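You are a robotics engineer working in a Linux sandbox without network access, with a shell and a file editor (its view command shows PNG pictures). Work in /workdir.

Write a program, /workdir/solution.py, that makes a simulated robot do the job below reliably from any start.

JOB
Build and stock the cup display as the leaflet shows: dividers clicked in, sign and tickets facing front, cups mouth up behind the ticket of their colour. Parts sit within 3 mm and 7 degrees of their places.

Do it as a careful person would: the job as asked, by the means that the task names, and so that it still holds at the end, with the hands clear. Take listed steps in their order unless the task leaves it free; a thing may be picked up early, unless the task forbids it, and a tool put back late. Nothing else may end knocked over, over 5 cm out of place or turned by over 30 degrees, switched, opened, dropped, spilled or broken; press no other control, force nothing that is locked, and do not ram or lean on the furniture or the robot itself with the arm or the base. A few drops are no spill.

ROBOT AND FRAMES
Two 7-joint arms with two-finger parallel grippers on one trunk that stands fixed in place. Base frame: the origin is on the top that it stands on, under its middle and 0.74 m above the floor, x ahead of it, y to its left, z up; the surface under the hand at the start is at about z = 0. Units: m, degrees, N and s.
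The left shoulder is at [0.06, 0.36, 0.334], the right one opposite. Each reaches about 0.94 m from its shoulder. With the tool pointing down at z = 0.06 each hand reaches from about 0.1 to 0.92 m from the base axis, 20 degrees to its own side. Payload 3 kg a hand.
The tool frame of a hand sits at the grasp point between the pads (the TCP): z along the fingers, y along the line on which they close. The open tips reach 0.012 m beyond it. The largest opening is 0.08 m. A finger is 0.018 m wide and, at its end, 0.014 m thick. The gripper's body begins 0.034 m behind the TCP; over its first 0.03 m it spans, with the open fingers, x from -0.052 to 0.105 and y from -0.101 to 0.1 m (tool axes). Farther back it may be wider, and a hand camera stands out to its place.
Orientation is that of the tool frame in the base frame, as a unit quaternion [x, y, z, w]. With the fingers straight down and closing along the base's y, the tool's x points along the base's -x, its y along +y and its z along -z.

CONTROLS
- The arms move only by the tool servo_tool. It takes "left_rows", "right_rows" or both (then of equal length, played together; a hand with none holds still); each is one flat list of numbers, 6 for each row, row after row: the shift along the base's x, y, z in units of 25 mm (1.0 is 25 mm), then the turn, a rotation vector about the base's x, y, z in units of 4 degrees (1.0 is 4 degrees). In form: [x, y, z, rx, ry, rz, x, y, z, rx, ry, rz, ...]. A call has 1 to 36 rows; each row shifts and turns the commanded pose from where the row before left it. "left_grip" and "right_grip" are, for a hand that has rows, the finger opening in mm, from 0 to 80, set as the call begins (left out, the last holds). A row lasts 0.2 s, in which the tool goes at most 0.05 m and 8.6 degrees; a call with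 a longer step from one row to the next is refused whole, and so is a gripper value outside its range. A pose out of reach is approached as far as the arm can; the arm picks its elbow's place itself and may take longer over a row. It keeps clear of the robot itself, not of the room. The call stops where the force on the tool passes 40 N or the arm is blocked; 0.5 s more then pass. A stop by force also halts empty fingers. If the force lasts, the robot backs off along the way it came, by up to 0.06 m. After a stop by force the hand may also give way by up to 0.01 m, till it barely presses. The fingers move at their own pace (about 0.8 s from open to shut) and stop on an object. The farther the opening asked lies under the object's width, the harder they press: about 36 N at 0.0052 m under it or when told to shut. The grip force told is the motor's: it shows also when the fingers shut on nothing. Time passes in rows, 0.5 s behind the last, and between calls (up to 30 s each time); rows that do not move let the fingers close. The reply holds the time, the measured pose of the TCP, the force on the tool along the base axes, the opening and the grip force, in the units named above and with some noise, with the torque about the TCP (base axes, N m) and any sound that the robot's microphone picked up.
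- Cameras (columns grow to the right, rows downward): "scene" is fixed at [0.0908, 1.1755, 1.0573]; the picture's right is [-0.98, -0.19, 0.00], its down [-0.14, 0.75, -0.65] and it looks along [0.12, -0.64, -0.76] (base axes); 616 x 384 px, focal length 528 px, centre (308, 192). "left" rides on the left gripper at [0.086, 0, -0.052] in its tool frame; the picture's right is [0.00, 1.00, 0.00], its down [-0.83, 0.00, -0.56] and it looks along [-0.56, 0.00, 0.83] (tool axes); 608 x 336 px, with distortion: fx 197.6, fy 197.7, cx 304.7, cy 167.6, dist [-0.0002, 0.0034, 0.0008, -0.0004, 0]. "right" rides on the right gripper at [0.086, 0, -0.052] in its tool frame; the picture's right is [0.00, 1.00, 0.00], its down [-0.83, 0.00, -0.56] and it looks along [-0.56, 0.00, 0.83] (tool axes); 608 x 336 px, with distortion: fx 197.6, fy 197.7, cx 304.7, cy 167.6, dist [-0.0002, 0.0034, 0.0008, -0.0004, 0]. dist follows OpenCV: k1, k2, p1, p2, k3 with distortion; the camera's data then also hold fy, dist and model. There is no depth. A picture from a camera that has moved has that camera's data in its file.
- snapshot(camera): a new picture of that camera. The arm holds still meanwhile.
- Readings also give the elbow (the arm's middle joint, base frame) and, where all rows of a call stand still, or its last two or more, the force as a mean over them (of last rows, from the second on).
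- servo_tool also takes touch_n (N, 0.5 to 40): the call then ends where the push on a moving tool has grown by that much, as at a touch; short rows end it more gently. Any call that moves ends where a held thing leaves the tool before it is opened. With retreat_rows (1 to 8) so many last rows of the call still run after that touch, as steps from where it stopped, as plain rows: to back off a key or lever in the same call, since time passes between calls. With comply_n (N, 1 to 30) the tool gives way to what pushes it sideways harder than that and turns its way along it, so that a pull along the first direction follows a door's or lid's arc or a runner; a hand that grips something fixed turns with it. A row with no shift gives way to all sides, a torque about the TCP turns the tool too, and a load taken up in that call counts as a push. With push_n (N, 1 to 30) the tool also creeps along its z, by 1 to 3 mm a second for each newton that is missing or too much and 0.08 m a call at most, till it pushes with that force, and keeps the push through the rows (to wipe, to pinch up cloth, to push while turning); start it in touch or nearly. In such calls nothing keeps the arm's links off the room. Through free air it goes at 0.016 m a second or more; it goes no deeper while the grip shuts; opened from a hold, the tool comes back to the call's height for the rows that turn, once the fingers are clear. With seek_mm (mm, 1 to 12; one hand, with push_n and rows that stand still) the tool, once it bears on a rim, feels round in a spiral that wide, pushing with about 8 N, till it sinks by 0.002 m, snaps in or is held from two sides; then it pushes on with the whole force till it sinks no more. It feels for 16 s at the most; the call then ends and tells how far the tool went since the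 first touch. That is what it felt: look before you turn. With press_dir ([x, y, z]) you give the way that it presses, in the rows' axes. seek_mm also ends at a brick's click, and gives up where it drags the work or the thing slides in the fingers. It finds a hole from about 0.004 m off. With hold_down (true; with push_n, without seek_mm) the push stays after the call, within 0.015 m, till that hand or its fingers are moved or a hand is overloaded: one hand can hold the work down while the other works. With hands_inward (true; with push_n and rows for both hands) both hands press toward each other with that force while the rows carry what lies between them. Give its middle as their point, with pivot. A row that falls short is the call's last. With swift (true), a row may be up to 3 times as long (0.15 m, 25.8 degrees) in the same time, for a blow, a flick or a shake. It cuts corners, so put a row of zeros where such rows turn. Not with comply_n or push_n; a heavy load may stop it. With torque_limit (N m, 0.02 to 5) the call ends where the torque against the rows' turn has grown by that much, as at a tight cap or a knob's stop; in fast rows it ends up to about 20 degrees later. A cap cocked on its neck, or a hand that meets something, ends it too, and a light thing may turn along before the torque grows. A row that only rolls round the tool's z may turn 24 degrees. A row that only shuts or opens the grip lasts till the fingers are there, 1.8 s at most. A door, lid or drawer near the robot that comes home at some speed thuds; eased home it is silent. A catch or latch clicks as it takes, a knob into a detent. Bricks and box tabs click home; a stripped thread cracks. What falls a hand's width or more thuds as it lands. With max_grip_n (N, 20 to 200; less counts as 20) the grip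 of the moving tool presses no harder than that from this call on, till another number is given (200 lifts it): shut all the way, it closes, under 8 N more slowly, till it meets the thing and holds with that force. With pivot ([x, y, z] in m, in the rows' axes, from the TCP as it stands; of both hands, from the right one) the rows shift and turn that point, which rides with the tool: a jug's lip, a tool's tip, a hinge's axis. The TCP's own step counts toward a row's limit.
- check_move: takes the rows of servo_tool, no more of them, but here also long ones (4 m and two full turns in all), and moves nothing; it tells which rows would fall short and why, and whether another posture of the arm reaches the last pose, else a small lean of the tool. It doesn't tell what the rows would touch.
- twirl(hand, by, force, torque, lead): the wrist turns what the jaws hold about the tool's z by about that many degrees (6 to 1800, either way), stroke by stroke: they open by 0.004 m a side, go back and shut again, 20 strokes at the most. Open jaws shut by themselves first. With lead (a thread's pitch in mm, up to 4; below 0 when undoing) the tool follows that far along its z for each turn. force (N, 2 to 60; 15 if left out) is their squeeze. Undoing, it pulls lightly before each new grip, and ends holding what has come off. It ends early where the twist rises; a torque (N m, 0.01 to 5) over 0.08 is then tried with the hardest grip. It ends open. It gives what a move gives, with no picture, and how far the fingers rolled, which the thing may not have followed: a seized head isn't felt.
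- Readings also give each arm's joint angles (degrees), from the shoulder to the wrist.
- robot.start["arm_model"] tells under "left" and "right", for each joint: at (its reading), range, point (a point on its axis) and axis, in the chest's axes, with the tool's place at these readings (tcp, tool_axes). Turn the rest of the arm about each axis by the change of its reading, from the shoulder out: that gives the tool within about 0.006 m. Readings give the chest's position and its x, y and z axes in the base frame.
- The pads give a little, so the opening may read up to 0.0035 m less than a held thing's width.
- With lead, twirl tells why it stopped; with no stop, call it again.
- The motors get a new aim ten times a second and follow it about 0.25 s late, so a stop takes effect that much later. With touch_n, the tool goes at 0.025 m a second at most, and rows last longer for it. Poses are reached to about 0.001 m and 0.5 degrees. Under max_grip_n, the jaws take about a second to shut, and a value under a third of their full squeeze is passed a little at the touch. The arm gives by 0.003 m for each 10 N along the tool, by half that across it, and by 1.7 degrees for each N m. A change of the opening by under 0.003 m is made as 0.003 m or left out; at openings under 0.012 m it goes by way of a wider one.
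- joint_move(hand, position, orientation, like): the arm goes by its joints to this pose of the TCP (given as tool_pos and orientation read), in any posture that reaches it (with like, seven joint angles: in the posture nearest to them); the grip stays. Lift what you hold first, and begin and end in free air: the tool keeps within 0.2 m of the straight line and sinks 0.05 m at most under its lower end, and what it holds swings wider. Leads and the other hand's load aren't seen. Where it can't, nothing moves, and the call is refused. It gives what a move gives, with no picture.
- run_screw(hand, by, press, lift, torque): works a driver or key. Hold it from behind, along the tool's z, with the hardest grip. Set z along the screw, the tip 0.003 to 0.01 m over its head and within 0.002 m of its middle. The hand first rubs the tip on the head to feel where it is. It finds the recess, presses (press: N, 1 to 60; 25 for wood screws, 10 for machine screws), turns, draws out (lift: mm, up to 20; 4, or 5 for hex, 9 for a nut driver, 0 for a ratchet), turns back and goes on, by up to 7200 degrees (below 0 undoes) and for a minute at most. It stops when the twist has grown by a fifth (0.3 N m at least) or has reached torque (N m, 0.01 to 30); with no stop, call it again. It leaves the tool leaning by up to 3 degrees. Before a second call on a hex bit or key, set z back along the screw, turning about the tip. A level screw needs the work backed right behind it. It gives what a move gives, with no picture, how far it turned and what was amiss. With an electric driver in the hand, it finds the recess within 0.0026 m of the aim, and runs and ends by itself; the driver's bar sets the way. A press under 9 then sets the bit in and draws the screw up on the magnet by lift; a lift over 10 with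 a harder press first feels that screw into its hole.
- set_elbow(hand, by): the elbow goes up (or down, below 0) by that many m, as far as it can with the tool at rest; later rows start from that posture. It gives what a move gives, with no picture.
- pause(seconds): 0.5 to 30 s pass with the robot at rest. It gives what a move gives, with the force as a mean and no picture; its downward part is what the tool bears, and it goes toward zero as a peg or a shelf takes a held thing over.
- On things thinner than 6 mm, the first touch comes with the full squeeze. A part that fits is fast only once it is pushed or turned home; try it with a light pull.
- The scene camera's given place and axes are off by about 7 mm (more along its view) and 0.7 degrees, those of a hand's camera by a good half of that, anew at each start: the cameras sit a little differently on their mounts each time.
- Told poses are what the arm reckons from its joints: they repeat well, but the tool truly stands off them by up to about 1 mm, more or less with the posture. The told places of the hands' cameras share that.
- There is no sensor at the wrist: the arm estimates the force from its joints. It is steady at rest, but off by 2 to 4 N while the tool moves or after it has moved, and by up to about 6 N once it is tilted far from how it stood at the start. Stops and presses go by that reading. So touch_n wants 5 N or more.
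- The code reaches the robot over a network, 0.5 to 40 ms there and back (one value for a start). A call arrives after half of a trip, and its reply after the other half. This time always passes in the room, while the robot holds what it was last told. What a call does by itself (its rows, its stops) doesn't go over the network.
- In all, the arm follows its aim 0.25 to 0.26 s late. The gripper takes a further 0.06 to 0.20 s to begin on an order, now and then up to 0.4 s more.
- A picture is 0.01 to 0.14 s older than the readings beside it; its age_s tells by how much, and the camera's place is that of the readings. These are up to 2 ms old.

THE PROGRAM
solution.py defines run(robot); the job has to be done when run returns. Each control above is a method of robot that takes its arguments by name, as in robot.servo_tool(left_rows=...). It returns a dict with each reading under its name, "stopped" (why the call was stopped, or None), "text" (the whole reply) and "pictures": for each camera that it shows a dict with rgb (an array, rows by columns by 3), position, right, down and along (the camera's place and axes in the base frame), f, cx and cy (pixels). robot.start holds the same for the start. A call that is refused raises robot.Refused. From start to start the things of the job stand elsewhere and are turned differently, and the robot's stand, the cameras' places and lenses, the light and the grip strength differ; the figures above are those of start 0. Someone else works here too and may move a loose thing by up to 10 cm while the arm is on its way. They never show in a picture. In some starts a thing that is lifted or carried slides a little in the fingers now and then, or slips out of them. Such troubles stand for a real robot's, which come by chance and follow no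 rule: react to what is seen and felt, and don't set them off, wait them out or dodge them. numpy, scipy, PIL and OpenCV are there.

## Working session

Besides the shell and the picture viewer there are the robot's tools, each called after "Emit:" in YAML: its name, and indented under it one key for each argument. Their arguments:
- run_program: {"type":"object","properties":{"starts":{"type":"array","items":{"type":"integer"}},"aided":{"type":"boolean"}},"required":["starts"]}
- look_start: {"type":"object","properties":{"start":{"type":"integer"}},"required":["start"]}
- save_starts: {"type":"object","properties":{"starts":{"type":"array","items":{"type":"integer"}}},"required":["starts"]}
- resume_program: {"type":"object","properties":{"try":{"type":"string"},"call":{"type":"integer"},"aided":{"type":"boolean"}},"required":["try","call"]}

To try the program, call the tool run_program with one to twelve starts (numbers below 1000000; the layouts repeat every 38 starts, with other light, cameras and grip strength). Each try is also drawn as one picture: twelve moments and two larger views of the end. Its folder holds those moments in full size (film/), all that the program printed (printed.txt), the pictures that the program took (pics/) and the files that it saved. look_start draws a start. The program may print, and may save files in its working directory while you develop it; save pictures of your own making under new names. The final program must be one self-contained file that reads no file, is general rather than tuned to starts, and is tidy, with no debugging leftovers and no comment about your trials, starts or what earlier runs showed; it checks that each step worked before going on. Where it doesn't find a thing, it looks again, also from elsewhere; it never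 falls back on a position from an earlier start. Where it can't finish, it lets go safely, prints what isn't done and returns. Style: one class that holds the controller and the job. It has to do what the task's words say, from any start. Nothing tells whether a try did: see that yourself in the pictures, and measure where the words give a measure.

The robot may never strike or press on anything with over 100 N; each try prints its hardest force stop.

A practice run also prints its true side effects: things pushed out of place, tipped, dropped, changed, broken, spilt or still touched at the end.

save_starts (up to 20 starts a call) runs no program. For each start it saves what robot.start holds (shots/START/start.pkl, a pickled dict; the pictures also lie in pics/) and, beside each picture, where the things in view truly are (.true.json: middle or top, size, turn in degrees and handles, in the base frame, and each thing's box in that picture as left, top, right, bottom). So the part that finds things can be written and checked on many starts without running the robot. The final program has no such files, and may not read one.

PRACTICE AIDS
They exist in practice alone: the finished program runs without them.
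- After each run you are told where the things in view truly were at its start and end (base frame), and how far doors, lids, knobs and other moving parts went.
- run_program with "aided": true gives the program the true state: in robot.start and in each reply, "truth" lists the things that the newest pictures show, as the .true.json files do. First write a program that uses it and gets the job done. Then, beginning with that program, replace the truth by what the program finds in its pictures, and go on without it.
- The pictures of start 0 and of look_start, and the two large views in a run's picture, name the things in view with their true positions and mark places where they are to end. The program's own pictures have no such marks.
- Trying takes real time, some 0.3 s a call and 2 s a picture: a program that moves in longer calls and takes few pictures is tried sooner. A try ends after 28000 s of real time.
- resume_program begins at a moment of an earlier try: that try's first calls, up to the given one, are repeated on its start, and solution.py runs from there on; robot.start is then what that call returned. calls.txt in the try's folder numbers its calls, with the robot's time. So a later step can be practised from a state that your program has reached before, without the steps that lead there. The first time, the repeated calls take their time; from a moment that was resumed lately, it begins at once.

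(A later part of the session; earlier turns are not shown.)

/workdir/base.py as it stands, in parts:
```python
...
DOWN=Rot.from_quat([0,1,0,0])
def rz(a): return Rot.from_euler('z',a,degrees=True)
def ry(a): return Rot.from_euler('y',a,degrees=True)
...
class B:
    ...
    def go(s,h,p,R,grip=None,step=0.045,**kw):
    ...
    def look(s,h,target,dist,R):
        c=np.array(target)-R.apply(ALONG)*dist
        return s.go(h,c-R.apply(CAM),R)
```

```bash
cd /workdir/runs/004_start5; ls -R . | head -60; cut -c1-300 printed.txt | head -50; cat calls.txt | cut -c1-150
```

```text
.:
calls.txt
film
film.png
pics
printed.txt
solution.py

./film:
00_0s.png
01_0s.png
02_6s.png
03_6s.png
04_6s.png
05_6s.png
06_13s.png
07_13s.png
08_13s.png
09_13s.png
10_14s.png
11_14s.png

./pics:
000_left.json
000_left.png
000_right.json
000_right.png
000_scene.json
000_scene.png
003_left.json
003_left.png
005_left.json
005_left.png
008_left.json
008_left.png
010_left.json
010_left.png
012_left.json
012_left.png
014_left.json
014_left.png
018_left.json
018_left.png
[{'name': 'front stop', 'centre': [0.194, -0.091, 0.03], 'size': [0.052, 0.005, 0.05], 'yaw': -94.0, 'tilt': 0, 'foot_top_z': [0.005, 0.055]}, {'name': 'red price ticket', 'centre': [0.142, -0.156, 0.023], 'size': [0.052, 0.005, 0.036], 'yaw': -94.0, 'tilt': 0, 'foot_top_z': [0.005, 0.041]}, {'name'
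['Refused', 'start']
left go [0.47   0.2    0.2985] err [-0.4  0.6  0. ] 0.4 None q [10.0, -23.1, 12.8, 151.9, -1.5, 36.7, 23.9] F [1.1, 1.8, -2.6] w 0.0802 []
time_s: 1.3
left_tool_pos: [0.4696, 0.2006, 0.2985]
left_orientation: [-0.003, 0.991, 0.001, 0.132]
left_ft_force: [1.1, 1.8, -2.6]
left_wrist_torque: [-0.27, -0.07, 0.02]
left_width: 0.0802
left_grasp_force: 0.0
left_joint angles: [10.0, -23.1, 12.8, 151.9, -1.5, 36.7, 23.9]
left_elbow: [0.008, 0.351, 0.6561]
right_tool_pos: [0.5882, -0.152, 0.3282]
right_orientation: [0.0, 1.0, 0.0, 0.0]
right_ft_force: [0.2, 0.4, 0.3]
right_wrist_torque: [-0.04, 0.01, -0.02]
right_width: 0.0802
right_grasp_force: 0.1
right_joint angles: [16.7, 3.6, 4.9, 114.6, -0.4, 61.8, 21.8]
right_elbow: [0.1561, -0.324, 0.6441]
left joints allow a turn about the tool's z of: [270.0, -140.0]
chest position: [0.0001, -0.0002, 0.334]
chest axes: [[1.0, 0.0, 0.0], [0.0, 1.0, 0.0], [0.0, 0.0, 1.0]]
dict_keys(['stopped', 'text', 'time_s', 'left_tool_pos', 'left_orientation', 'left_ft_force', 'left_wrist_torque', 'left_width', 'left_grasp_force', 'left_joint angles', 'left_elbow', 'right_tool_pos', 'right_orientation', 'right_ft_force', 'right_wrist_torque', 'right_width', 'right_grasp_force', '
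[{'name': 'front stop', 'centre': [0.194, -0.091, 0.03], 'size': [0.052, 0.005, 0.05], 'yaw': -94.0, 'tilt': 0, 'foot_top_z': [0.005, 0.055]}, {'name': 'red price ticket', 'centre': [0.142, -0.156, 0.023], 'size': [0.052, 0.005, 0.036], 'yaw': -94.0, 'tilt': 0, 'foot_top_z': [0.005, 0.041]}, {'name'
left go [0.5981 0.33   0.2534] err [ 0.8  0.5 -0.5] 0.6 None q [2.2, -1.1, 1.0, 137.5, -1.1, 28.5, 3.6] F [1.4, -2.1, -0.5] w 0.0802 []
left go [0.5381 0.33   0.1534] err [-0.  -1.   0.4] 0.2 None q [2.4, 3.8, 0.8, 151.3, -4.6, 9.8, 7.7] F [1.9, 0.2, 0.9] w 0.0802 []
left go [0.5981 0.23   0.2534] err [-1.   0.6 -0.9] 0.3 None q [8.4, 1.2, 5.5, 134.4, -7.5, 30.3, 20.1] F [0.4, -1.2, -0.6] w 0.0802 []
left go [0.5381 0.23   0.1534] err [1.  0.  1.5] 0.2 None q [9.6, 5.9, 4.0, 147.0, -18.1, 13.1, 30.7] F [0.1, 2.3, -0.7] w 0.0802 []
left go [0.5981 0.13   0.2534] err [-0.1 -0.9 -0.7] 0.2 None q [14.8, 6.5, 9.3, 127.0, -13.2, 33.6, 34.1] F [-1.4, 0.5, -1.9] w 0.0802 []
left go [0.5381 0.13   0.1534] err [-0.1  0.4 -0.3] 0.4 None q [17.8, 10.6, 6.5, 139.7, -24.8, 17.2, 47.2] F [0.6, 1.6, -0.6] w 0.0802 []
left go [0.4 0.2 0.3] err [-0.5  0.1  0.3] 0.4 None q [17.9, -28.7, 7.1, 152.0, 4.2, 56.6, 21.4] F [-0.1, 0.8, -1.6] w 0.0802 []
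left go [0.3096 0.13   0.135 ] err [ 0.1  0.  -0.4] 0.3 None q [25.8, -4.5, 12.7, 155.9, 18.3, 46.2, 23.6] F [-0.9, 3.8, 0.1] w 0.0802 []
[{'name': 'front stop', 'centre': [0.194, -0.091, 0.03], 'size': [0.052, 0.005, 0.05], 'yaw': -94.0, 'tilt': 0, 'foot_top_z': [0.005, 0.055]}, {'name': 'red price ticket', 'centre': [0.142, -0.156, 0.023], 'size': [0.052, 0.005, 0.036], 'yaw': -94.0, 'tilt': 0, 'foot_top_z': [0.005, 0.041]}, {'name'
1 1.3 s servo_tool
2 3.0 s servo_tool
3 3.0 s snapshot
4 4.2 s servo_tool
5 4.2 s snapshot
6 6.3 s servo_tool
7 6.3 s snapshot
8 8.4 s servo_tool
9 8.5 s snapshot
10 9.8 s servo_tool
11 9.8 s snapshot
12 11.0 s servo_tool
13 11.0 s snapshot
14 12.6 s servo_tool
15 14.2 s servo_tool
16 14.2 s snapshot
```

```bash
cd /workdir; cat > mont.py <<'E'
import sys
from PIL import Image, ImageDraw
# mont.py out cols scale rot files...  (file:x0,y0,x1,y1 crops)
out,cols,sc,rot=sys.argv[1],int(sys.argv[2]),float(sys.argv[3]),int(sys.argv[4])
ims=[]
for f in sys.argv[5:]:
    c=None
    if ':' in f: f,c=f.split(':'); c=[int(x) for x in c.split(',')]
    im=Image.open(f).convert('RGB')
    if c: im=im.crop(c)
    if rot: im=im.rotate(rot,expand=True)
    im=im.resize((int(im.width*sc),int(im.height*sc)),Image.BICUBIC)
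    ImageDraw.Draw(im).text((3,3),f.split('/')[-1][:-4],fill=(255,255,0))
    ims.append(im)
w=max(i.width for i in ims);h=max(i.height for i in ims)
o=Image.new('RGB',(w*cols,h*((len(ims)+cols-1)//cols)))
for k,i in enumerate(ims): o.paste(i,((k%cols)*w,(k//cols)*h))
o.save(out)
E
P=runs/004_start5/pics; python3 mont.py tmp/a.png 2 1.5 180 $P/003_left.png $P/005_left.png $P/008_left.png $P/010_left.png $P/012_left.png $P/014_left.png;  python3 mont.py tmp/b.png 1 3 180 $P/018_left.png
```

```text
(no output)
```

View /workdir/tmp/a.png

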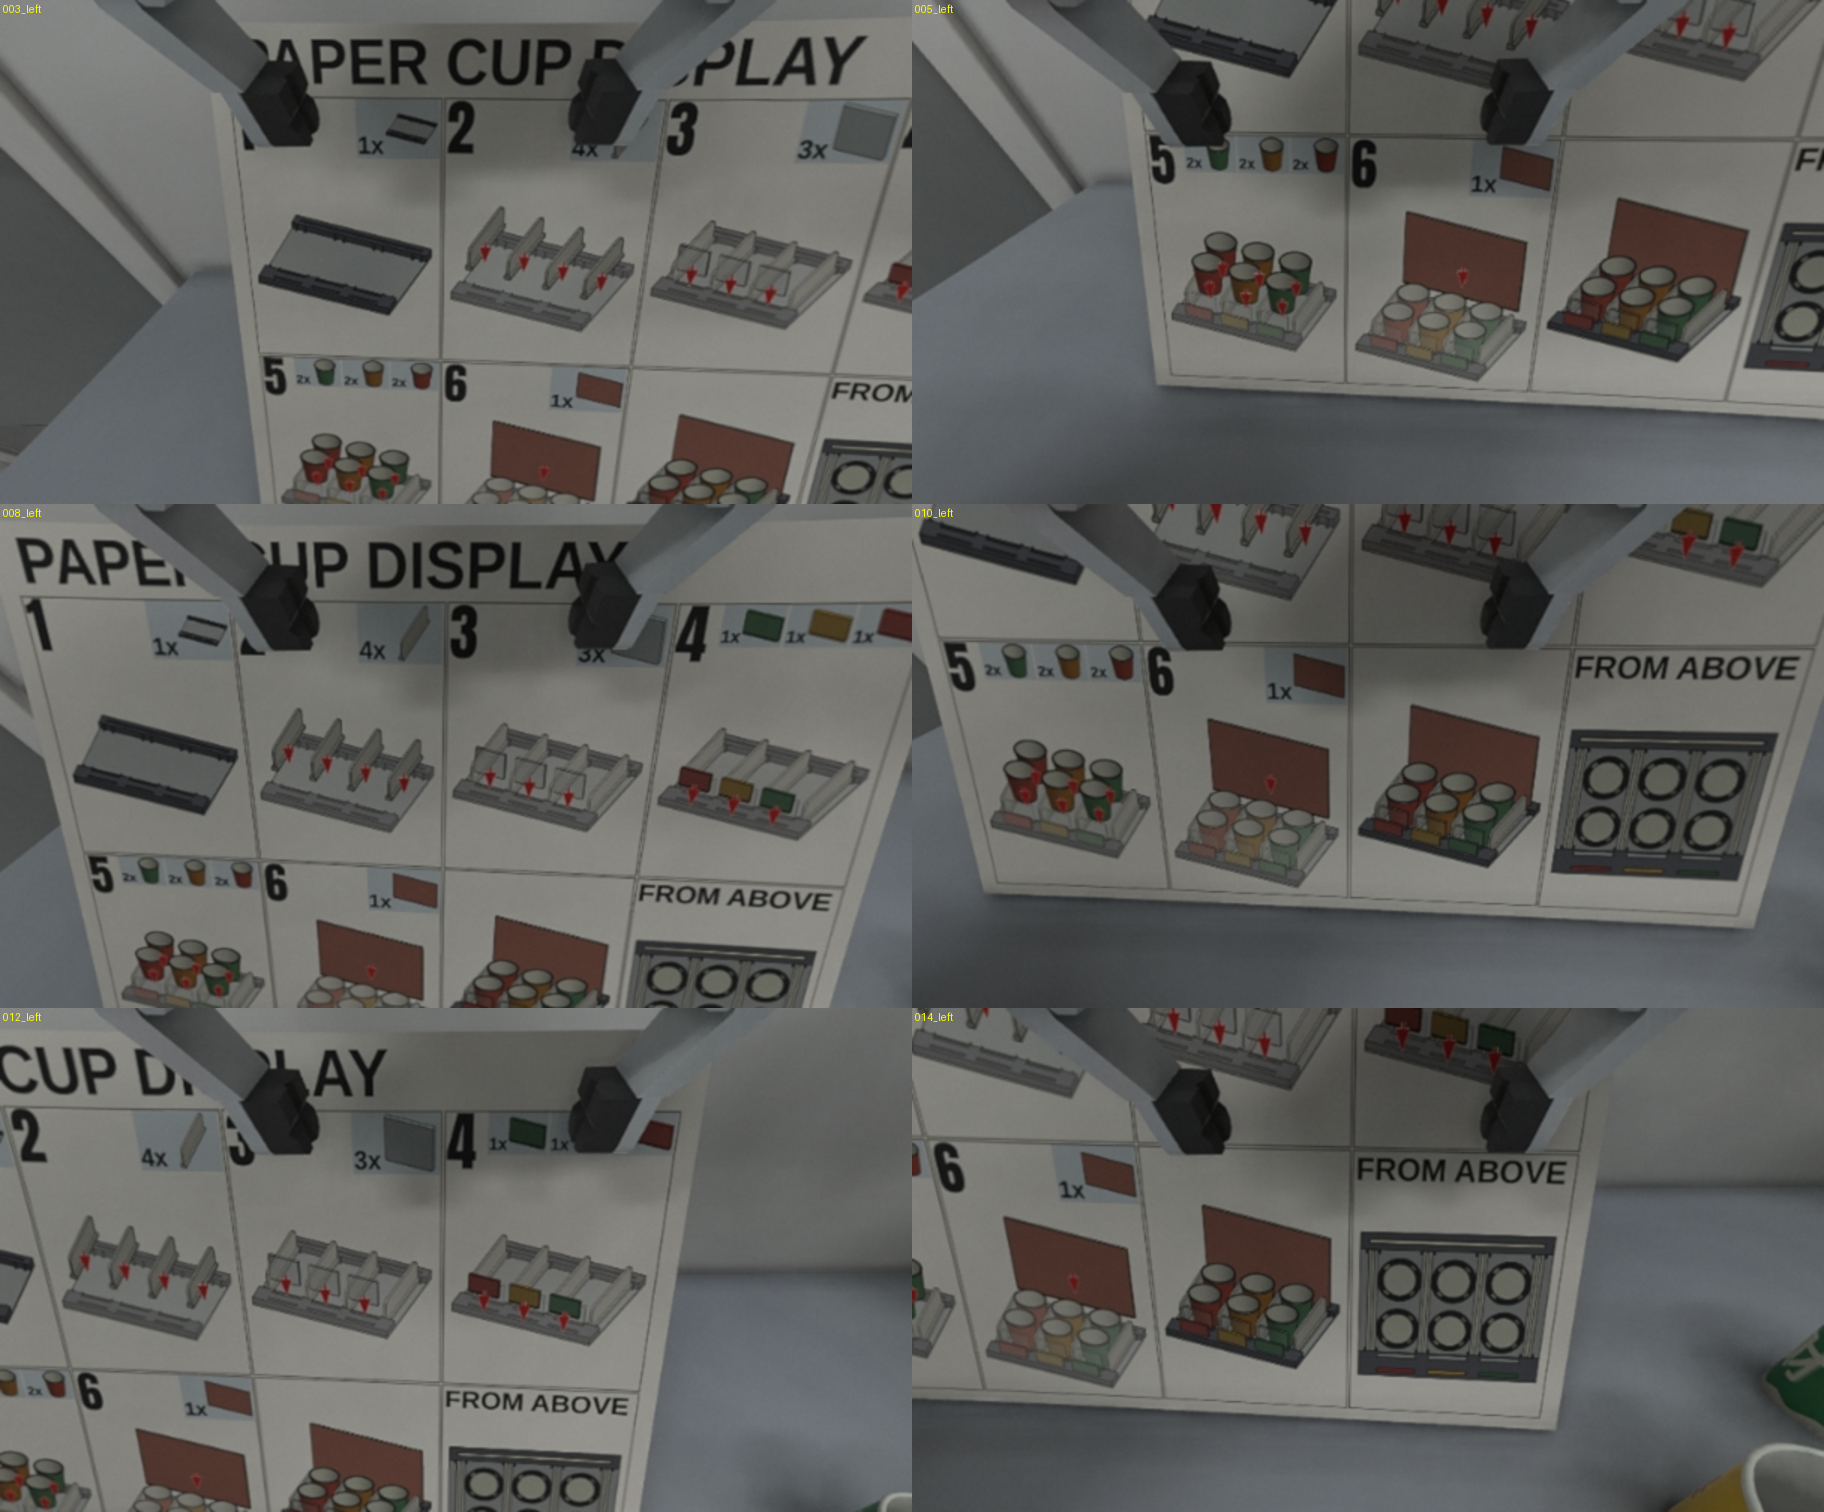

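View /workdir/tmp/b.png

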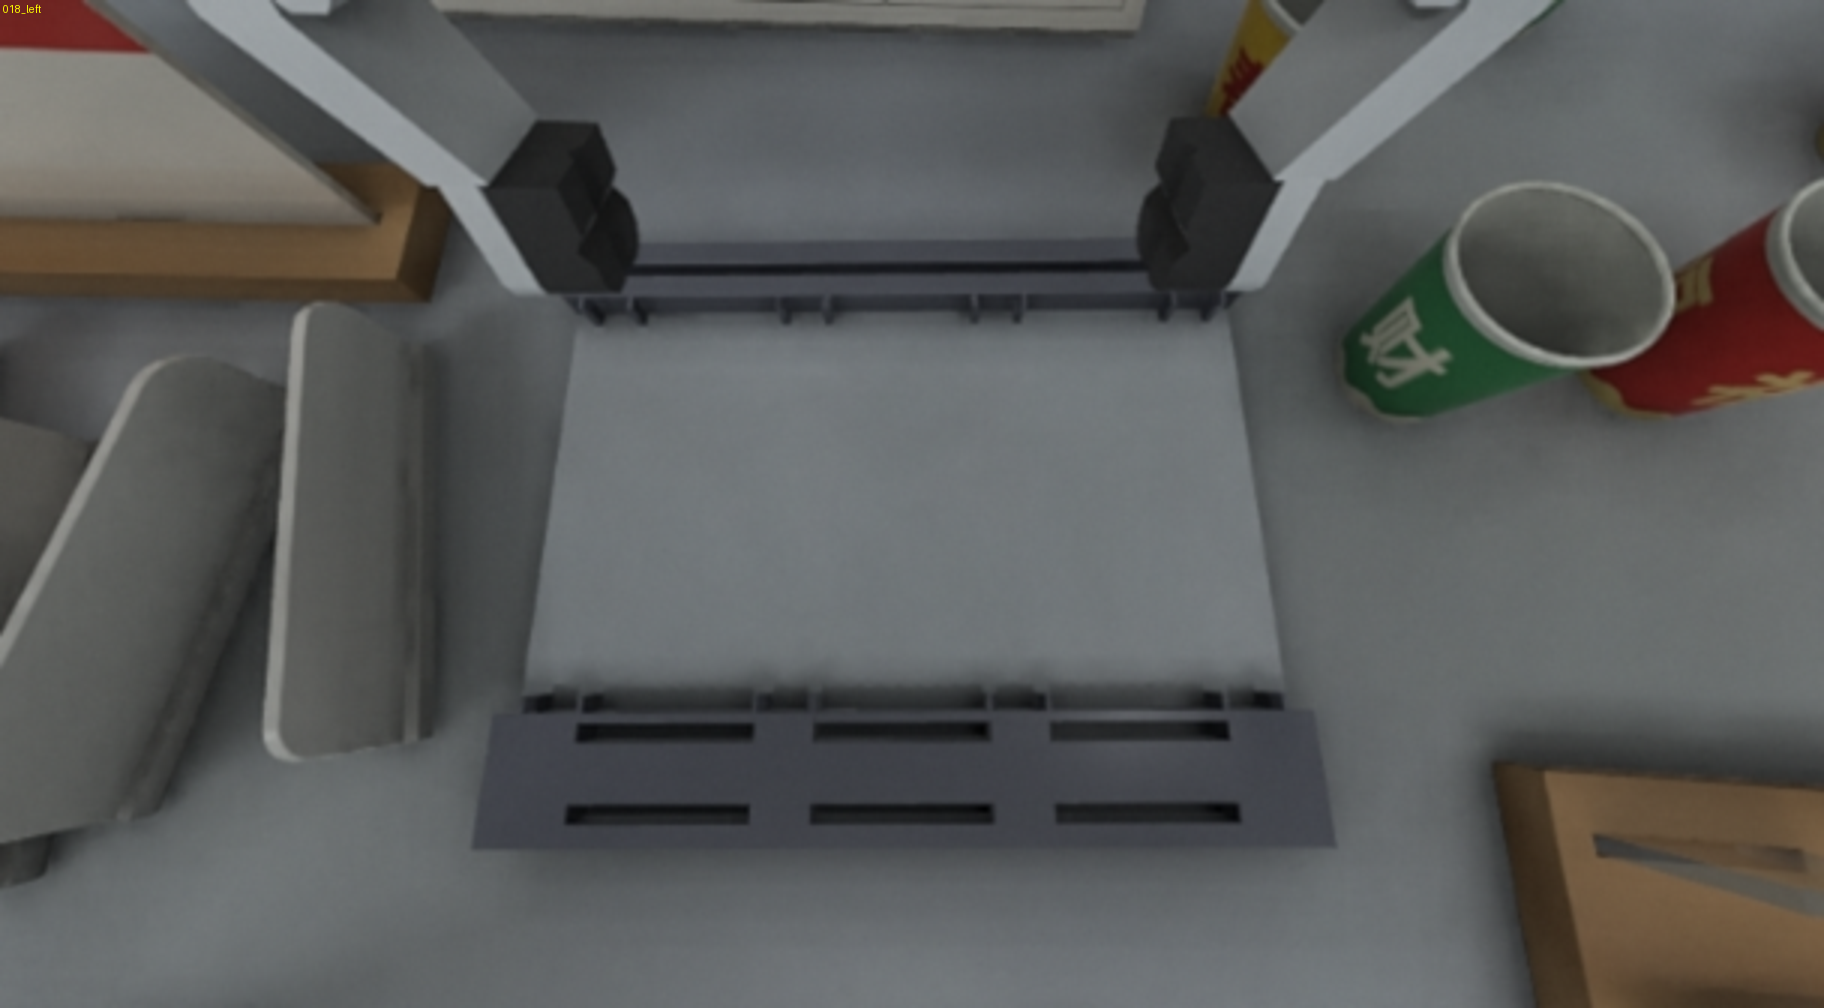

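View /workdir/runs/004_start5/film.png

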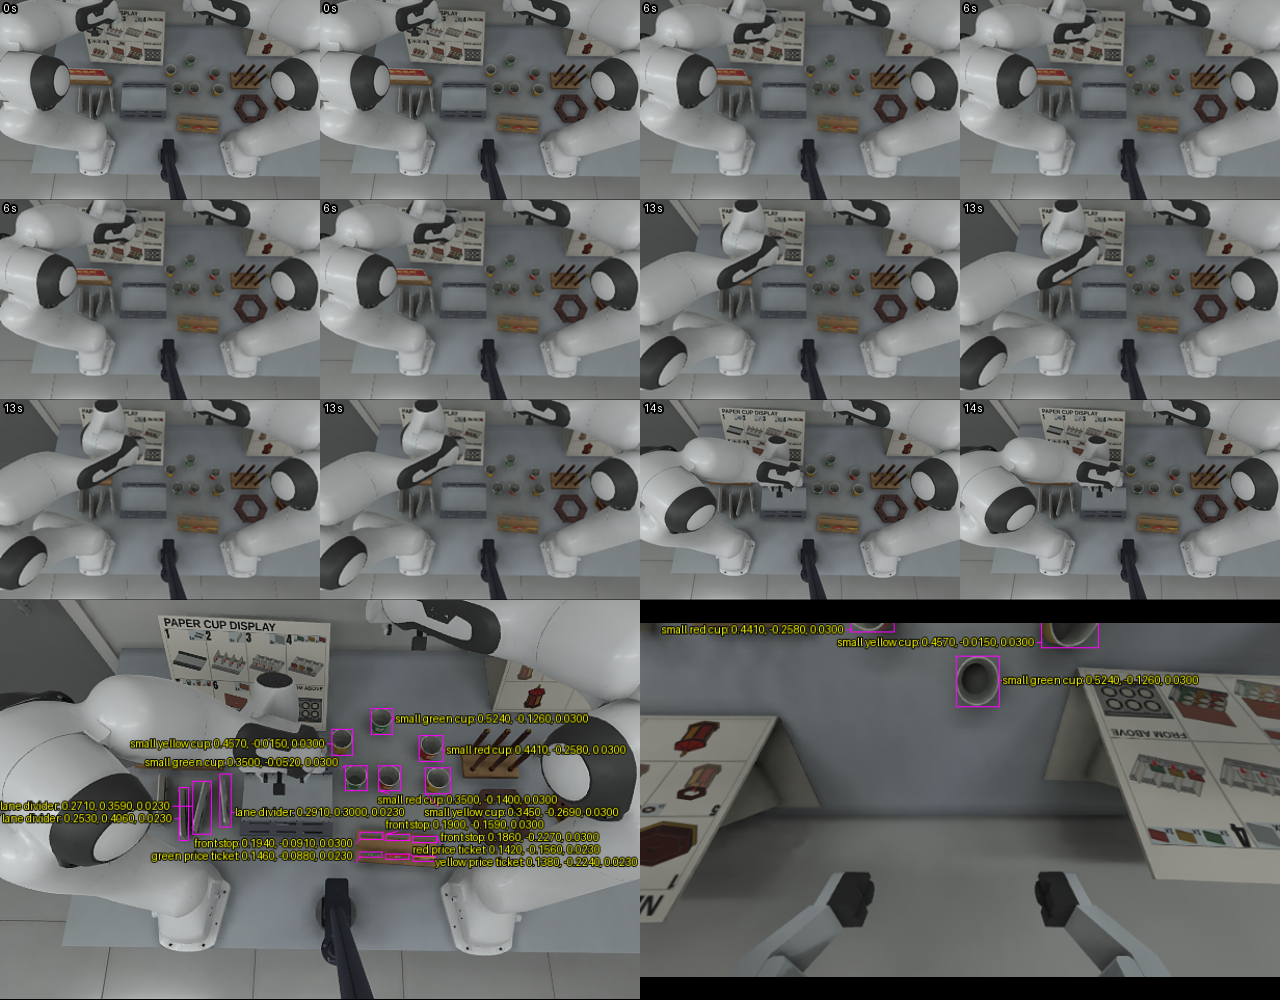

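```bash
cd /workdir; cat > vis.py <<'E'
import numpy as np, cv2, json, pickle
from PIL import Image
def load(path):
    d=json.load(open(path[:-4]+'.json'))
    for k in ('position','right','down','along'): d[k]=np.array(d[k])
    d['rgb']=np.array(Image.open(path).convert('RGB'))
    return d
def proj(c,P):
    P=np.asarray(P,float)-c['position']
    x,y,z=P@c['right'],P@c['down'],P@c['along']
    z=np.where(z>1e-3,z,np.nan)
    x=x/z;y=y/z
    if 'dist' in c:
        k1,k2,p1,p2,k3=c['dist'];r=x*x+y*y;s=1+r*(k1+r*(k2+r*k3))
        x,y=x*s+2*p1*x*y+p2*(r+2*x*x),y*s+p1*(r+2*y*y)+2*p2*x*y
    return np.stack([c['cx']+c['f']*x,c['cy']+c.get('fy',c['f'])*y],-1)
def rect(c,o,u,v,nu,nv,off=0.0):
    g=np.array(o)+np.arange(nu)[None,:,None]*np.array(u)+np.arange(nv)[:,None,None]*np.array(v)
    m=np.nan_to_num(proj(c,g)+off,nan=-10).astype(np.float32)
    return cv2.remap(c['rgb'],m[...,0],m[...,1],cv2.INTER_CUBIC)
def shift(s):
    T=json.load(open(f'/workdir/shots/{s}/pics/000_scene.true.json'))['things']
    y=max(t['centre'][1] for t in T if t['name']=='small green cup' and t['centre'][0]<0.4)
    return round((y-0.148)/0.1)*0.1
E
python3 - <<'E'
from vis import *
from PIL import ImageDraw
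o=Image.new('RGB',(7*270,6*170))
for s in range(38):
    c=load(f'shots/{s}/pics/000_left.png' if s in (27,28,20,6,18) else f'shots/{s}/pics/000_scene.png'); sh=shift(s)
    v=np.array([-0.193,0,-0.265]);v/=np.linalg.norm(v)
    im=rect(c,np.array([0.72,0.39+sh+0.26,0.275]),[0,-0.002,0],v*0.002,270,170)
    im=(np.clip(im/np.percentile(im,97),0,1)*255).astype(np.uint8)
    im=Image.fromarray(im);ImageDraw.Draw(im).text((2,2),str(s),fill=(255,0,0))
    o.paste(im,((s%7)*270,(s//7)*170))
o.save('tmp/a.png')
o=Image.new('RGB',(8*230,5*200))
for s in range(38):
    c=load(f'shots/{s}/pics/000_scene.png'); sh=shift(s)
    im=rect(c,np.array([0.45,0.33+sh+0.1725,0.015]),[0,-0.0015,0],[-0.0015,0,0],230,200)
    im=(np.clip(im/np.percentile(im,97),0,1)*255).astype(np.uint8)
    im=Image.fromarray(im);d=ImageDraw.Draw(im);d.text((2,2),f'{s} {sh:.1f}',fill=(255,0,0))
    d.line((115,0,115,200),fill=(255,0,0));d.line((0,100,230,100),fill=(255,0,0))
    o.paste(im,((s%8)*230,(s//8)*200))
o.save('tmp/b.png')
E
```

```text
(no output)
```

View /workdir/tmp/a.png

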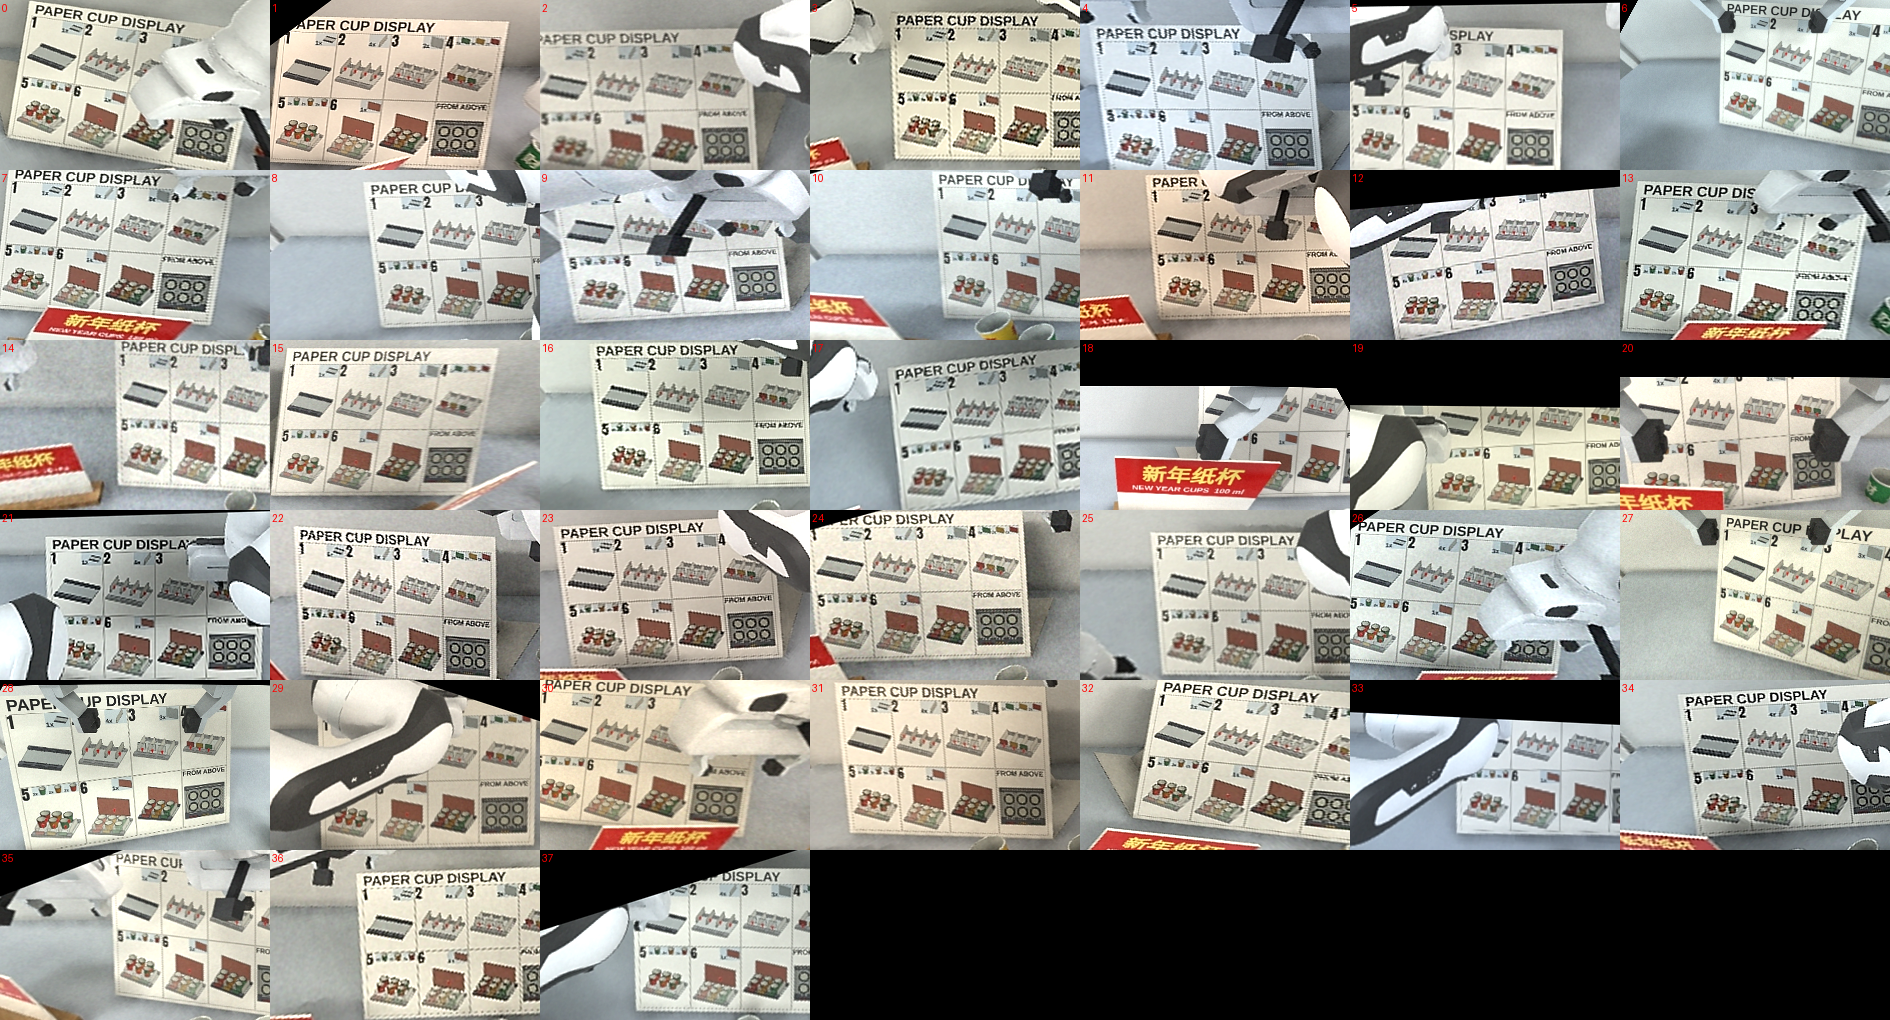

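View /workdir/tmp/b.png

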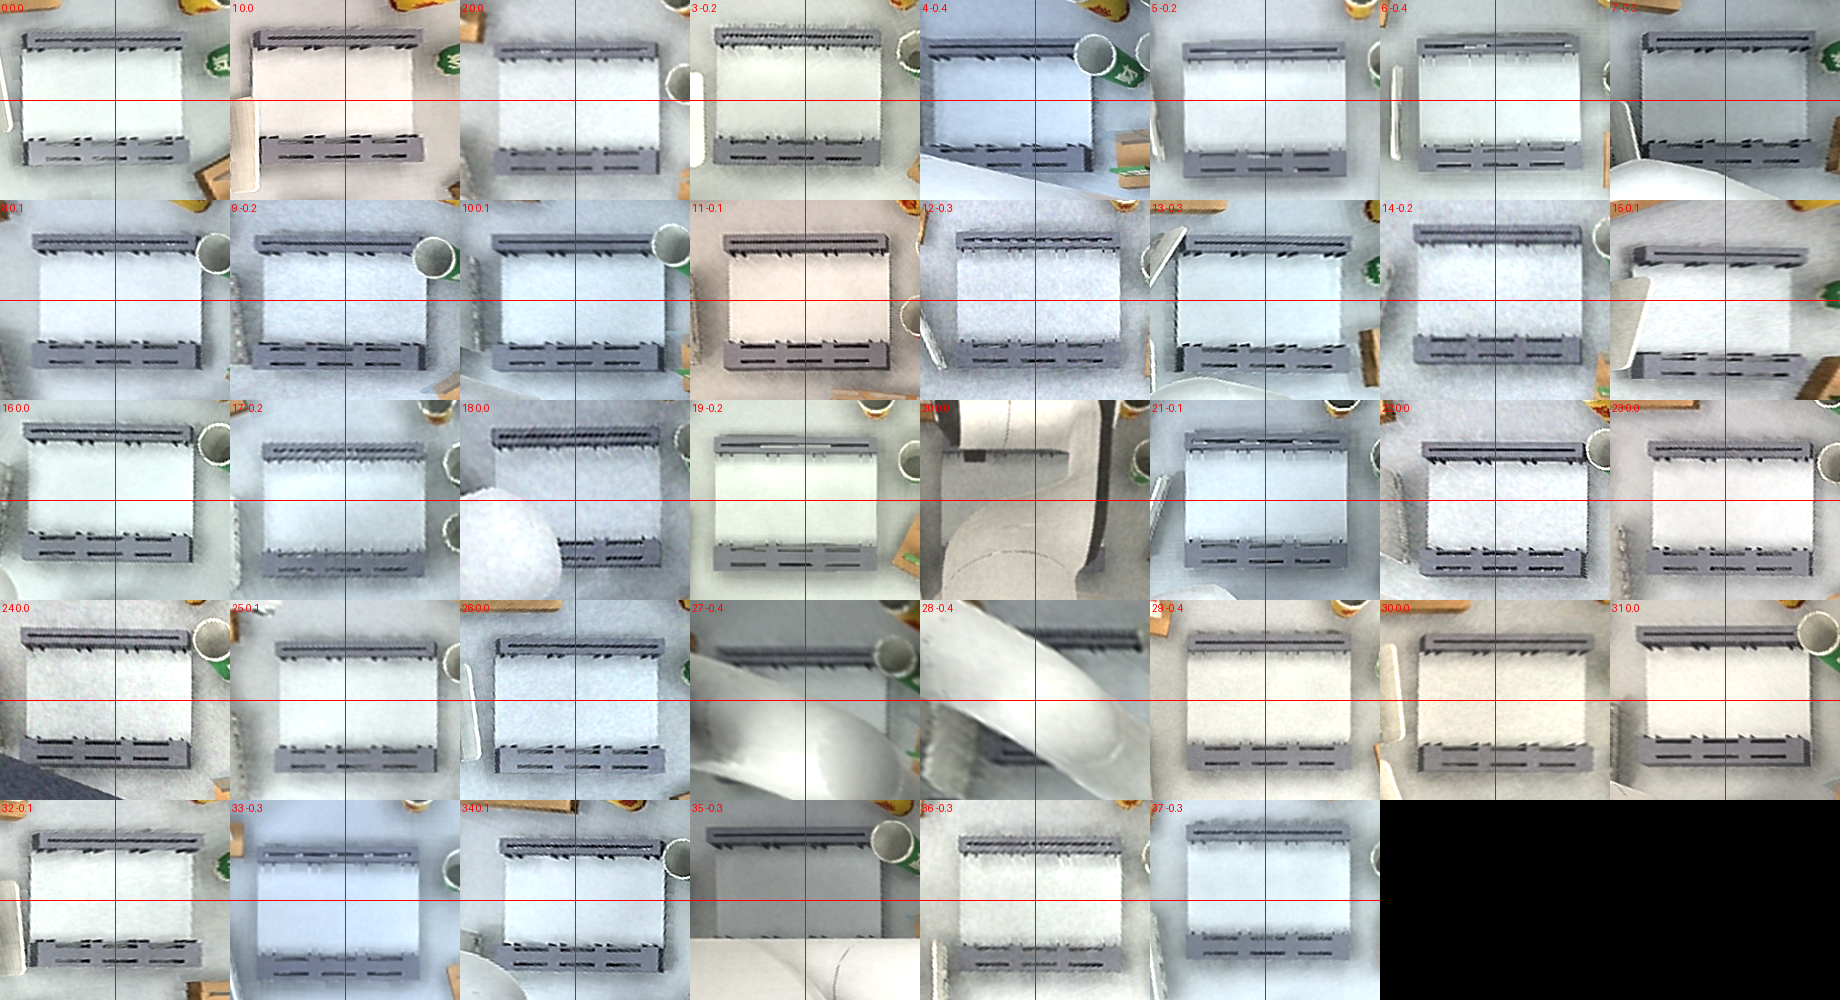

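```bash
cd /workdir
cat > ex2.py <<'E'
def run(robot):
    b=B(robot)
    def shot(h,t,d,yaw,pitch=0):
        b.look(h,t,d,rz(yaw)*ry(pitch)*DOWN); robot.snapshot(camera=h); print('  shot',t,d,yaw,pitch)
    b.go('left',[0.36,0.13,0.28],DOWN)
    shot('left',[0.29,0.13,0.01],0.28,0,20)
    shot('left',[0.385,0.13,0.015],0.15,0,0)
    shot('left',[0.385,0.13,0.015],0.15,0,30)
    shot('left',[0.22,0.13,0.015],0.15,0,30)
    shot('left',[0.22,0.13,0.015],0.15,0,5)
    b.go('left',[0.3,0.13,0.2],DOWN)
    shot('left',[0.22,0.10,0.015],0.15,-90,10)
    shot('left',[0.37,0.10,0.015],0.15,-90,10)
    shot('left',[0.30,0.13,0.015],0.25,-90,10)
    b.go('left',[0.3,0.13,0.2],rz(-90)*DOWN)
    b.go('left',[0.3,0.13,0.2],rz(-160)*DOWN)
    shot('left',[0.23,0.13,0.015],0.15,-160,0)
    b.go('left',[0.3,0.13,0.2],rz(-80)*DOWN)
    b.go('left',[0.3,0.13,0.2],DOWN)
    shot('left',[0.22,0.16,0.015],0.15,90,10)
    shot('left',[0.37,0.16,0.015],0.15,90,10)
    shot('left',[0.25,0.33,0.015],0.2,90,-10)
    b.go('left',[0.3,0.2,0.25],rz(45)*DOWN)
    b.go('left',[0.4,0.3,0.35],DOWN)
    b.go('right',[0.35,-0.15,0.25],DOWN)
    shot('right',[0.20,-0.13,0.02],0.2,90,20)
    shot('right',[0.20,-0.13,0.02],0.17,62,5)
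    b.go('right',[0.25,-0.15,0.25],rz(100)*DOWN)
    shot('right',[0.20,-0.13,0.02],0.17,152,0)
    b.go('right',[0.3,-0.15,0.25],rz(70)*DOWN)
    shot('right',[0.20,-0.13,0.02],0.2,-28,25)
    shot('right',[0.35,-0.14,0.03],0.2,0,-10)
    shot('right',[0.35,-0.14,0.03],0.18,0,30)
    b.go('right',[0.4,-0.15,0.25],DOWN)
    for g in (80,40,20,0):
        b.go('right',[0.4,-0.15,0.25],DOWN,grip=g);b.st=robot.pause(seconds=1.0); robot.snapshot(camera='right'); print(b.st['right_width'])
E
cat base.py ex2.py > solution.py
```

```text
(no output)
```

Emit:
run_program:
  starts: [19]

```text
start 19: the program ran to its end; ended at 66 s after 60 calls; force stops 0; side effects: none; picture: runs/005_start19/film.png
truly, at the start (base frame, m): front stop middle [0.248, -0.078, 0.03], turned -118.0 degrees; red price ticket middle [0.174, -0.116, 0.023], turned -118.0 degrees; small red cup middle [0.356, -0.142, 0.03], turned -94.0 degrees; small red cup middle [0.451, -0.233, 0.03], turned -133.0 degrees; front stop middle [0.216, -0.138, 0.03], turned -118.0 degrees; yellow price ticket middle [0.142, -0.176, 0.023], turned -118.0 degrees; small yellow cup middle [0.354, -0.232, 0.03], turned -74.0 degrees; small yellow cup middle [0.448, 0.009, 0.03], turned -95.0 degrees; front stop middle [0.185, -0.198, 0.03], turned -118.0 degrees; green price ticket middle [0.206, -0.056, 0.023], turned -118.0 degrees; small green cup middle [0.35, -0.052, 0.03], turned -40.0 degrees; small green cup middle [0.448, -0.112, 0.03], turned -84.0 degrees; header sign middle [0.442, 0.426, 0.08], turned -81.0 degrees; lane divider middle [0.221, 0.325, 0.004], turned 87.0 degrees; lane divider middle [0.268, 0.372, 0.023], turned -91.0 degrees; lane divider middle [0.256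, 0.416, 0.023], turned -95.0 degrees
truly, at the end (base frame, m): small red cup middle [0.356, -0.142, 0.03], turned -94.0 degrees; small red cup middle [0.451, -0.233, 0.03], turned -133.0 degrees; small yellow cup middle [0.354, -0.232, 0.03], turned -74.0 degrees; small yellow cup middle [0.448, 0.009, 0.03], turned -95.0 degrees; small green cup middle [0.35, -0.052, 0.03], turned -40.0 degrees; small green cup middle [0.448, -0.112, 0.03], turned -84.0 degrees; header sign middle [0.442, 0.426, 0.08], turned -81.0 degrees; lane divider middle [0.221, 0.325, 0.004], turned 87.0 degrees; lane divider middle [0.268, 0.372, 0.023], turned -91.0 degrees; lane divider middle [0.256, 0.416, 0.023], turned -95.0 degrees; lane divider middle [0.213, 0.483, 0.023], turned -99.0 degrees; lantern post middle [0.389, -0.378, 0.079], turned 90.0 degrees; lantern post middle [0.441, -0.378, 0.079], turned 90.0 degrees; ticket holder block middle [0.195, -0.127, 0.009], turned -118.0 degrees; lantern post middle [0.389, -0.43, 0.079], turned 90.0 degrees; lantern post middle [0.441, -0.43, 0.079], turned 90.0 degrees

  shot [0.25, 0.33, 0.015] 0.2 90 -10
left go [0.3  0.2  0.25] err [-0.2 -0.3  0.4] 0.4 None q [-27.0, -79.7, 60.5, 164.4, 59.0, 87.3, 31.2] F [-1.0, -1.1, -0.9] w 0.0801 []
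left go [0.4  0.3  0.35] err [ 0.2  0.7 -1.1] 0.2 None q [-45.4, -55.3, 45.2, 148.6, 36.5, 79.5, -23.3] F [-0.2, -1.6, -0.2] w 0.0801 []
right go [ 0.35 -0.15  0.25] err [-0.5 -1.3  0. ] 0.4 None q [23.1, -28.1, 13.5, 159.4, 8.4, 48.1, 29.5] F [0.3, 1.6, 1.2] w 0.0801 []
right go [ 0.2    -0.1156  0.1356] err [-0.4  1.2  0.4] 0.4 None q [44.4, -13.4, 21.6, 164.8, -5.2, 46.2, -21.1] F [-0.3, 1.7, 0.4] w 0.0801 []
  shot [0.2, -0.13, 0.02] 0.2 90 20
right go [ 0.1993 -0.1313  0.1092] err [1.  0.4 0.4] 0.2 None q [11.0, -24.4, 63.0, 173.5, 46.1, 32.1, -33.4] F [1.0, 0.5, 0.6] w 0.0801 []
  shot [0.2, -0.13, 0.02] 0.17 62 5
right go [ 0.25 -0.15  0.25] err [-0.4 -0.8 -0.6] 0.4 None q [17.6, -51.8, 34.3, 169.6, 30.8, 60.3, -76.0] F [-0.5, 1.2, 1.5] w 0.0801 []
right go [ 0.2081 -0.1343  0.1088] err [-0.6  1.   0.1] 0.5 None q [2.5, -35.6, 77.2, 173.3, 67.7, 37.4, -138.2] F [0.2, 1.5, 0.9] w 0.0801 []
  shot [0.2, -0.13, 0.02] 0.17 152 0
right go [ 0.3  -0.15  0.25] err [ 0.7 -0.7  0. ] 0.4 None q [-14.8, -60.5, 57.3, 161.4, 50.8, 71.3, -68.2] F [0.1, 2.2, 1.9] w 0.0801 []
right go [ 0.2216 -0.1415  0.1339] err [-0.5  0.3  0.2] 0.2 None q [-25.2, -56.9, 77.5, 167.1, 77.3, 84.8, 15.2] F [-0.7, 1.3, 3.8] w 0.0801 []
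  shot [0.2, -0.13, 0.02] 0.2 -28 25
right go [ 0.3047 -0.14    0.1374] err [-0.1 -0.1  0. ] 0.4 None q [-20.4, -70.1, 88.9, 165.7, 84.9, 61.2, -6.0] F [-0.5, 2.8, 0.7] w 0.0801 []
  shot [0.35, -0.14, 0.03] 0.2 0 -10
right go [ 0.3857 -0.14    0.1214] err [-0.4  0.5 -0.4] 0.3 None q [-73.1, -52.6, 100.0, 134.0, 57.8, 87.3, -14.3] F [-0.4, 2.2, 1.6] w 0.0801 []
  shot [0.35, -0.14, 0.03] 0.18 0 30
right go [ 0.4  -0.15  0.25] err [0.1 0.1 0.3] 0.2 None q [-44.5, -62.0, 70.8, 146.9, 59.1, 76.4, -12.5] F [0.4, 1.5, 0.9] w 0.0801 []
right go [ 0.4  -0.15  0.25] err [ 0.  -0.1  0. ] 0.2 None q [-44.5, -61.9, 70.8, 147.0, 59.2, 76.3, -12.5] F [0.1, 1.7, 1.3] w 0.0801 []
0.0801
right go [ 0.4  -0.15  0.25] err [ 0.  -0.1  0. ] 0.4 None q [-44.5, -62.0, 70.9, 147.0, 59.2, 76.4, -12.1] F [0.1, 2.3, 0.3] w 0.04 []
0.04
right go [ 0.4  -0.15  0.25] err [0. 0. 0.] 0.4 None q [-44.5, -62.1, 71.0, 146.8, 58.9, 76.3, -12.3] F [0.5, 1.2, 0.0] w 0.02 []
0.02
right go [ 0.4  -0.15  0.25] err [ 0.  -0.1 -0.1] 0.2 None q [-44.4, -61.9, 70.8, 147.0, 59.1, 76.2, -12.5] F [0.0, 1.3, -0.2] w 0.0 []
0.0
```

```bash
cd /workdir; P=runs/005_start19/pics; grep -E "^left|^right" runs/005_start19/printed.txt | cut -c1-130 | head -24; L=($(ls $P/*_left.png | tail -n +2)); R=($(ls $P/*_right.png | tail -n +2)); python3 mont.py tmp/a.png 3 1 180 ${L[@]}; python3 mont.py tmp/b.png 3 1 180 ${R[@]}
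```

```text
left go [0.36 0.13 0.28] err [-0.2 -0.3  0.5] 0.3 None q [18.0, -27.7, 19.6, 153.2, 10.8, 53.7, 29.2] F [0.4, -0.3, -0.5] w 0.0801
left go [0.285  0.13   0.2032] err [ 0.1 -0.6 -0.9] 0.2 None q [22.6, -19.1, 17.7, 157.2, 21.3, 59.2, 24.8] F [-1.7, -1.3, -0.2] w
left go [0.387  0.13   0.0872] err [0.1 0.9 0.5] 0.3 None q [17.0, 7.3, 16.5, 155.8, -6.6, 17.6, 39.8] F [-1.0, -2.3, 1.1] w 0.080
left go [0.4228 0.13   0.0765] err [-0.3  0.4  0.5] 0.6 None q [8.3, 22.0, 18.9, 131.7, 8.0, 54.2, 20.9] F [-1.0, 0.4, -1.0] w 0.0
left go [0.2578 0.13   0.0765] err [ 0.3 -0.6 -1.2] 0.3 None q [12.2, 6.7, 28.8, 157.3, 24.0, 42.5, 19.9] F [-0.4, 0.4, 0.2] w 0.0
left go [0.2283 0.13   0.0868] err [0.1 0.  1.2] 0.4 None q [21.4, -7.4, 38.8, 172.9, 31.4, 17.6, 29.9] F [-1.1, -0.9, -0.4] w 0.0
left go [0.3  0.13 0.2 ] err [ 0.1  0.6 -0.1] 0.4 None q [16.2, -28.5, 31.9, 165.6, 22.5, 41.7, 27.6] F [-1.2, -1.2, -0.3] w 0.080
left go [0.22   0.0855 0.0858] err [-0.6 -1.2 -0.4] 0.4 None q [24.1, -0.7, 36.4, 164.8, -10.3, 24.5, -20.1] F [-1.0, -0.8, 0.4] w
left go [0.37   0.0855 0.0858] err [0.5 0.9 0. ] 0.4 None q [15.5, 11.6, 25.2, 147.9, -25.0, 30.8, -26.5] F [-1.2, -2.2, 0.8] w 0.
left go [0.3    0.1563 0.177 ] err [-0.7 -0.6 -0. ] 0.5 None q [20.6, -23.3, 25.8, 166.2, 4.3, 41.7, -49.6] F [-1.1, -0.9, 0.7] w 
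left go [0.3  0.13 0.2 ] err [-0.3  0.  -0.2] 0.7 None q [26.1, -26.4, 20.8, 166.0, 13.4, 40.1, -55.8] F [-1.7, -1.0, -0.9] w 0.08
left go [0.3  0.13 0.2 ] err [-0.6  0.  -0.4] 0.2 None q [39.0, -25.3, 5.7, 166.5, 3.7, 38.8, -118.7] F [-0.9, -1.2, -1.0] w 0.080
left go [0.2281 0.1293 0.0872] err [0.4 0.6 0.2] 0.4 None q [4.3, -9.9, 62.1, 173.8, 38.9, 14.0, -131.7] F [-0.5, 0.1, -0.1] w 0.0
left go [0.3  0.13 0.2 ] err [-0.6  0.   0.9] 0.5 None q [-5.4, -40.7, 56.6, 163.8, 44.9, 50.7, -68.6] F [0.6, -1.6, -0.4] w 0.080
left go [0.3  0.13 0.2 ] err [ 0.8 -0.3 -0.9] 0.3 None q [-16.4, -52.8, 67.4, 161.7, 56.8, 61.7, 3.1] F [-1.3, -1.3, 0.4] w 0.0801
left go [0.22   0.1745 0.0858] err [ 24.6 -13.8  33.4] 26.4 None q [-13.1, -67.9, 85.1, 173.8, 90.0, 71.3, 54.6] F [0.5, -1.3, -0.
left go [0.37   0.1745 0.0858] err [-0.6 -0.4 -0.4] 0.4 None q [-53.9, -54.9, 97.6, 157.1, 91.4, 60.3, 58.5] F [-0.1, 0.4, -0.9] w
left go [0.25   0.2847 0.1224] err [ 38.1 -34.2 -11.3] 6.2 None q [-28.0, -86.0, 94.1, 173.8, 90.2, 84.1, 68.5] F [-1.6, 0.0, -0.7
left go [0.3  0.2  0.25] err [-0.2 -0.3  0.4] 0.4 None q [-27.0, -79.7, 60.5, 164.4, 59.0, 87.3, 31.2] F [-1.0, -1.1, -0.9] w 0.08
left go [0.4  0.3  0.35] err [ 0.2  0.7 -1.1] 0.2 None q [-45.4, -55.3, 45.2, 148.6, 36.5, 79.5, -23.3] F [-0.2, -1.6, -0.2] w 0.0
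right go [ 0.35 -0.15  0.25] err [-0.5 -1.3  0. ] 0.4 None q [23.1, -28.1, 13.5, 159.4, 8.4, 48.1, 29.5] F [0.3, 1.6, 1.2] w 0.080
right go [ 0.2    -0.1156  0.1356] err [-0.4  1.2  0.4] 0.4 None q [44.4, -13.4, 21.6, 164.8, -5.2, 46.2, -21.1] F [-0.3, 1.7, 0.4
right go [ 0.1993 -0.1313  0.1092] err [1.  0.4 0.4] 0.2 None q [11.0, -24.4, 63.0, 173.5, 46.1, 32.1, -33.4] F [1.0, 0.5, 0.6] w 
right go [ 0.25 -0.15  0.25] err [-0.4 -0.8 -0.6] 0.4 None q [17.6, -51.8, 34.3, 169.6, 30.8, 60.3, -76.0] F [-0.5, 1.2, 1.5] w 0.
```

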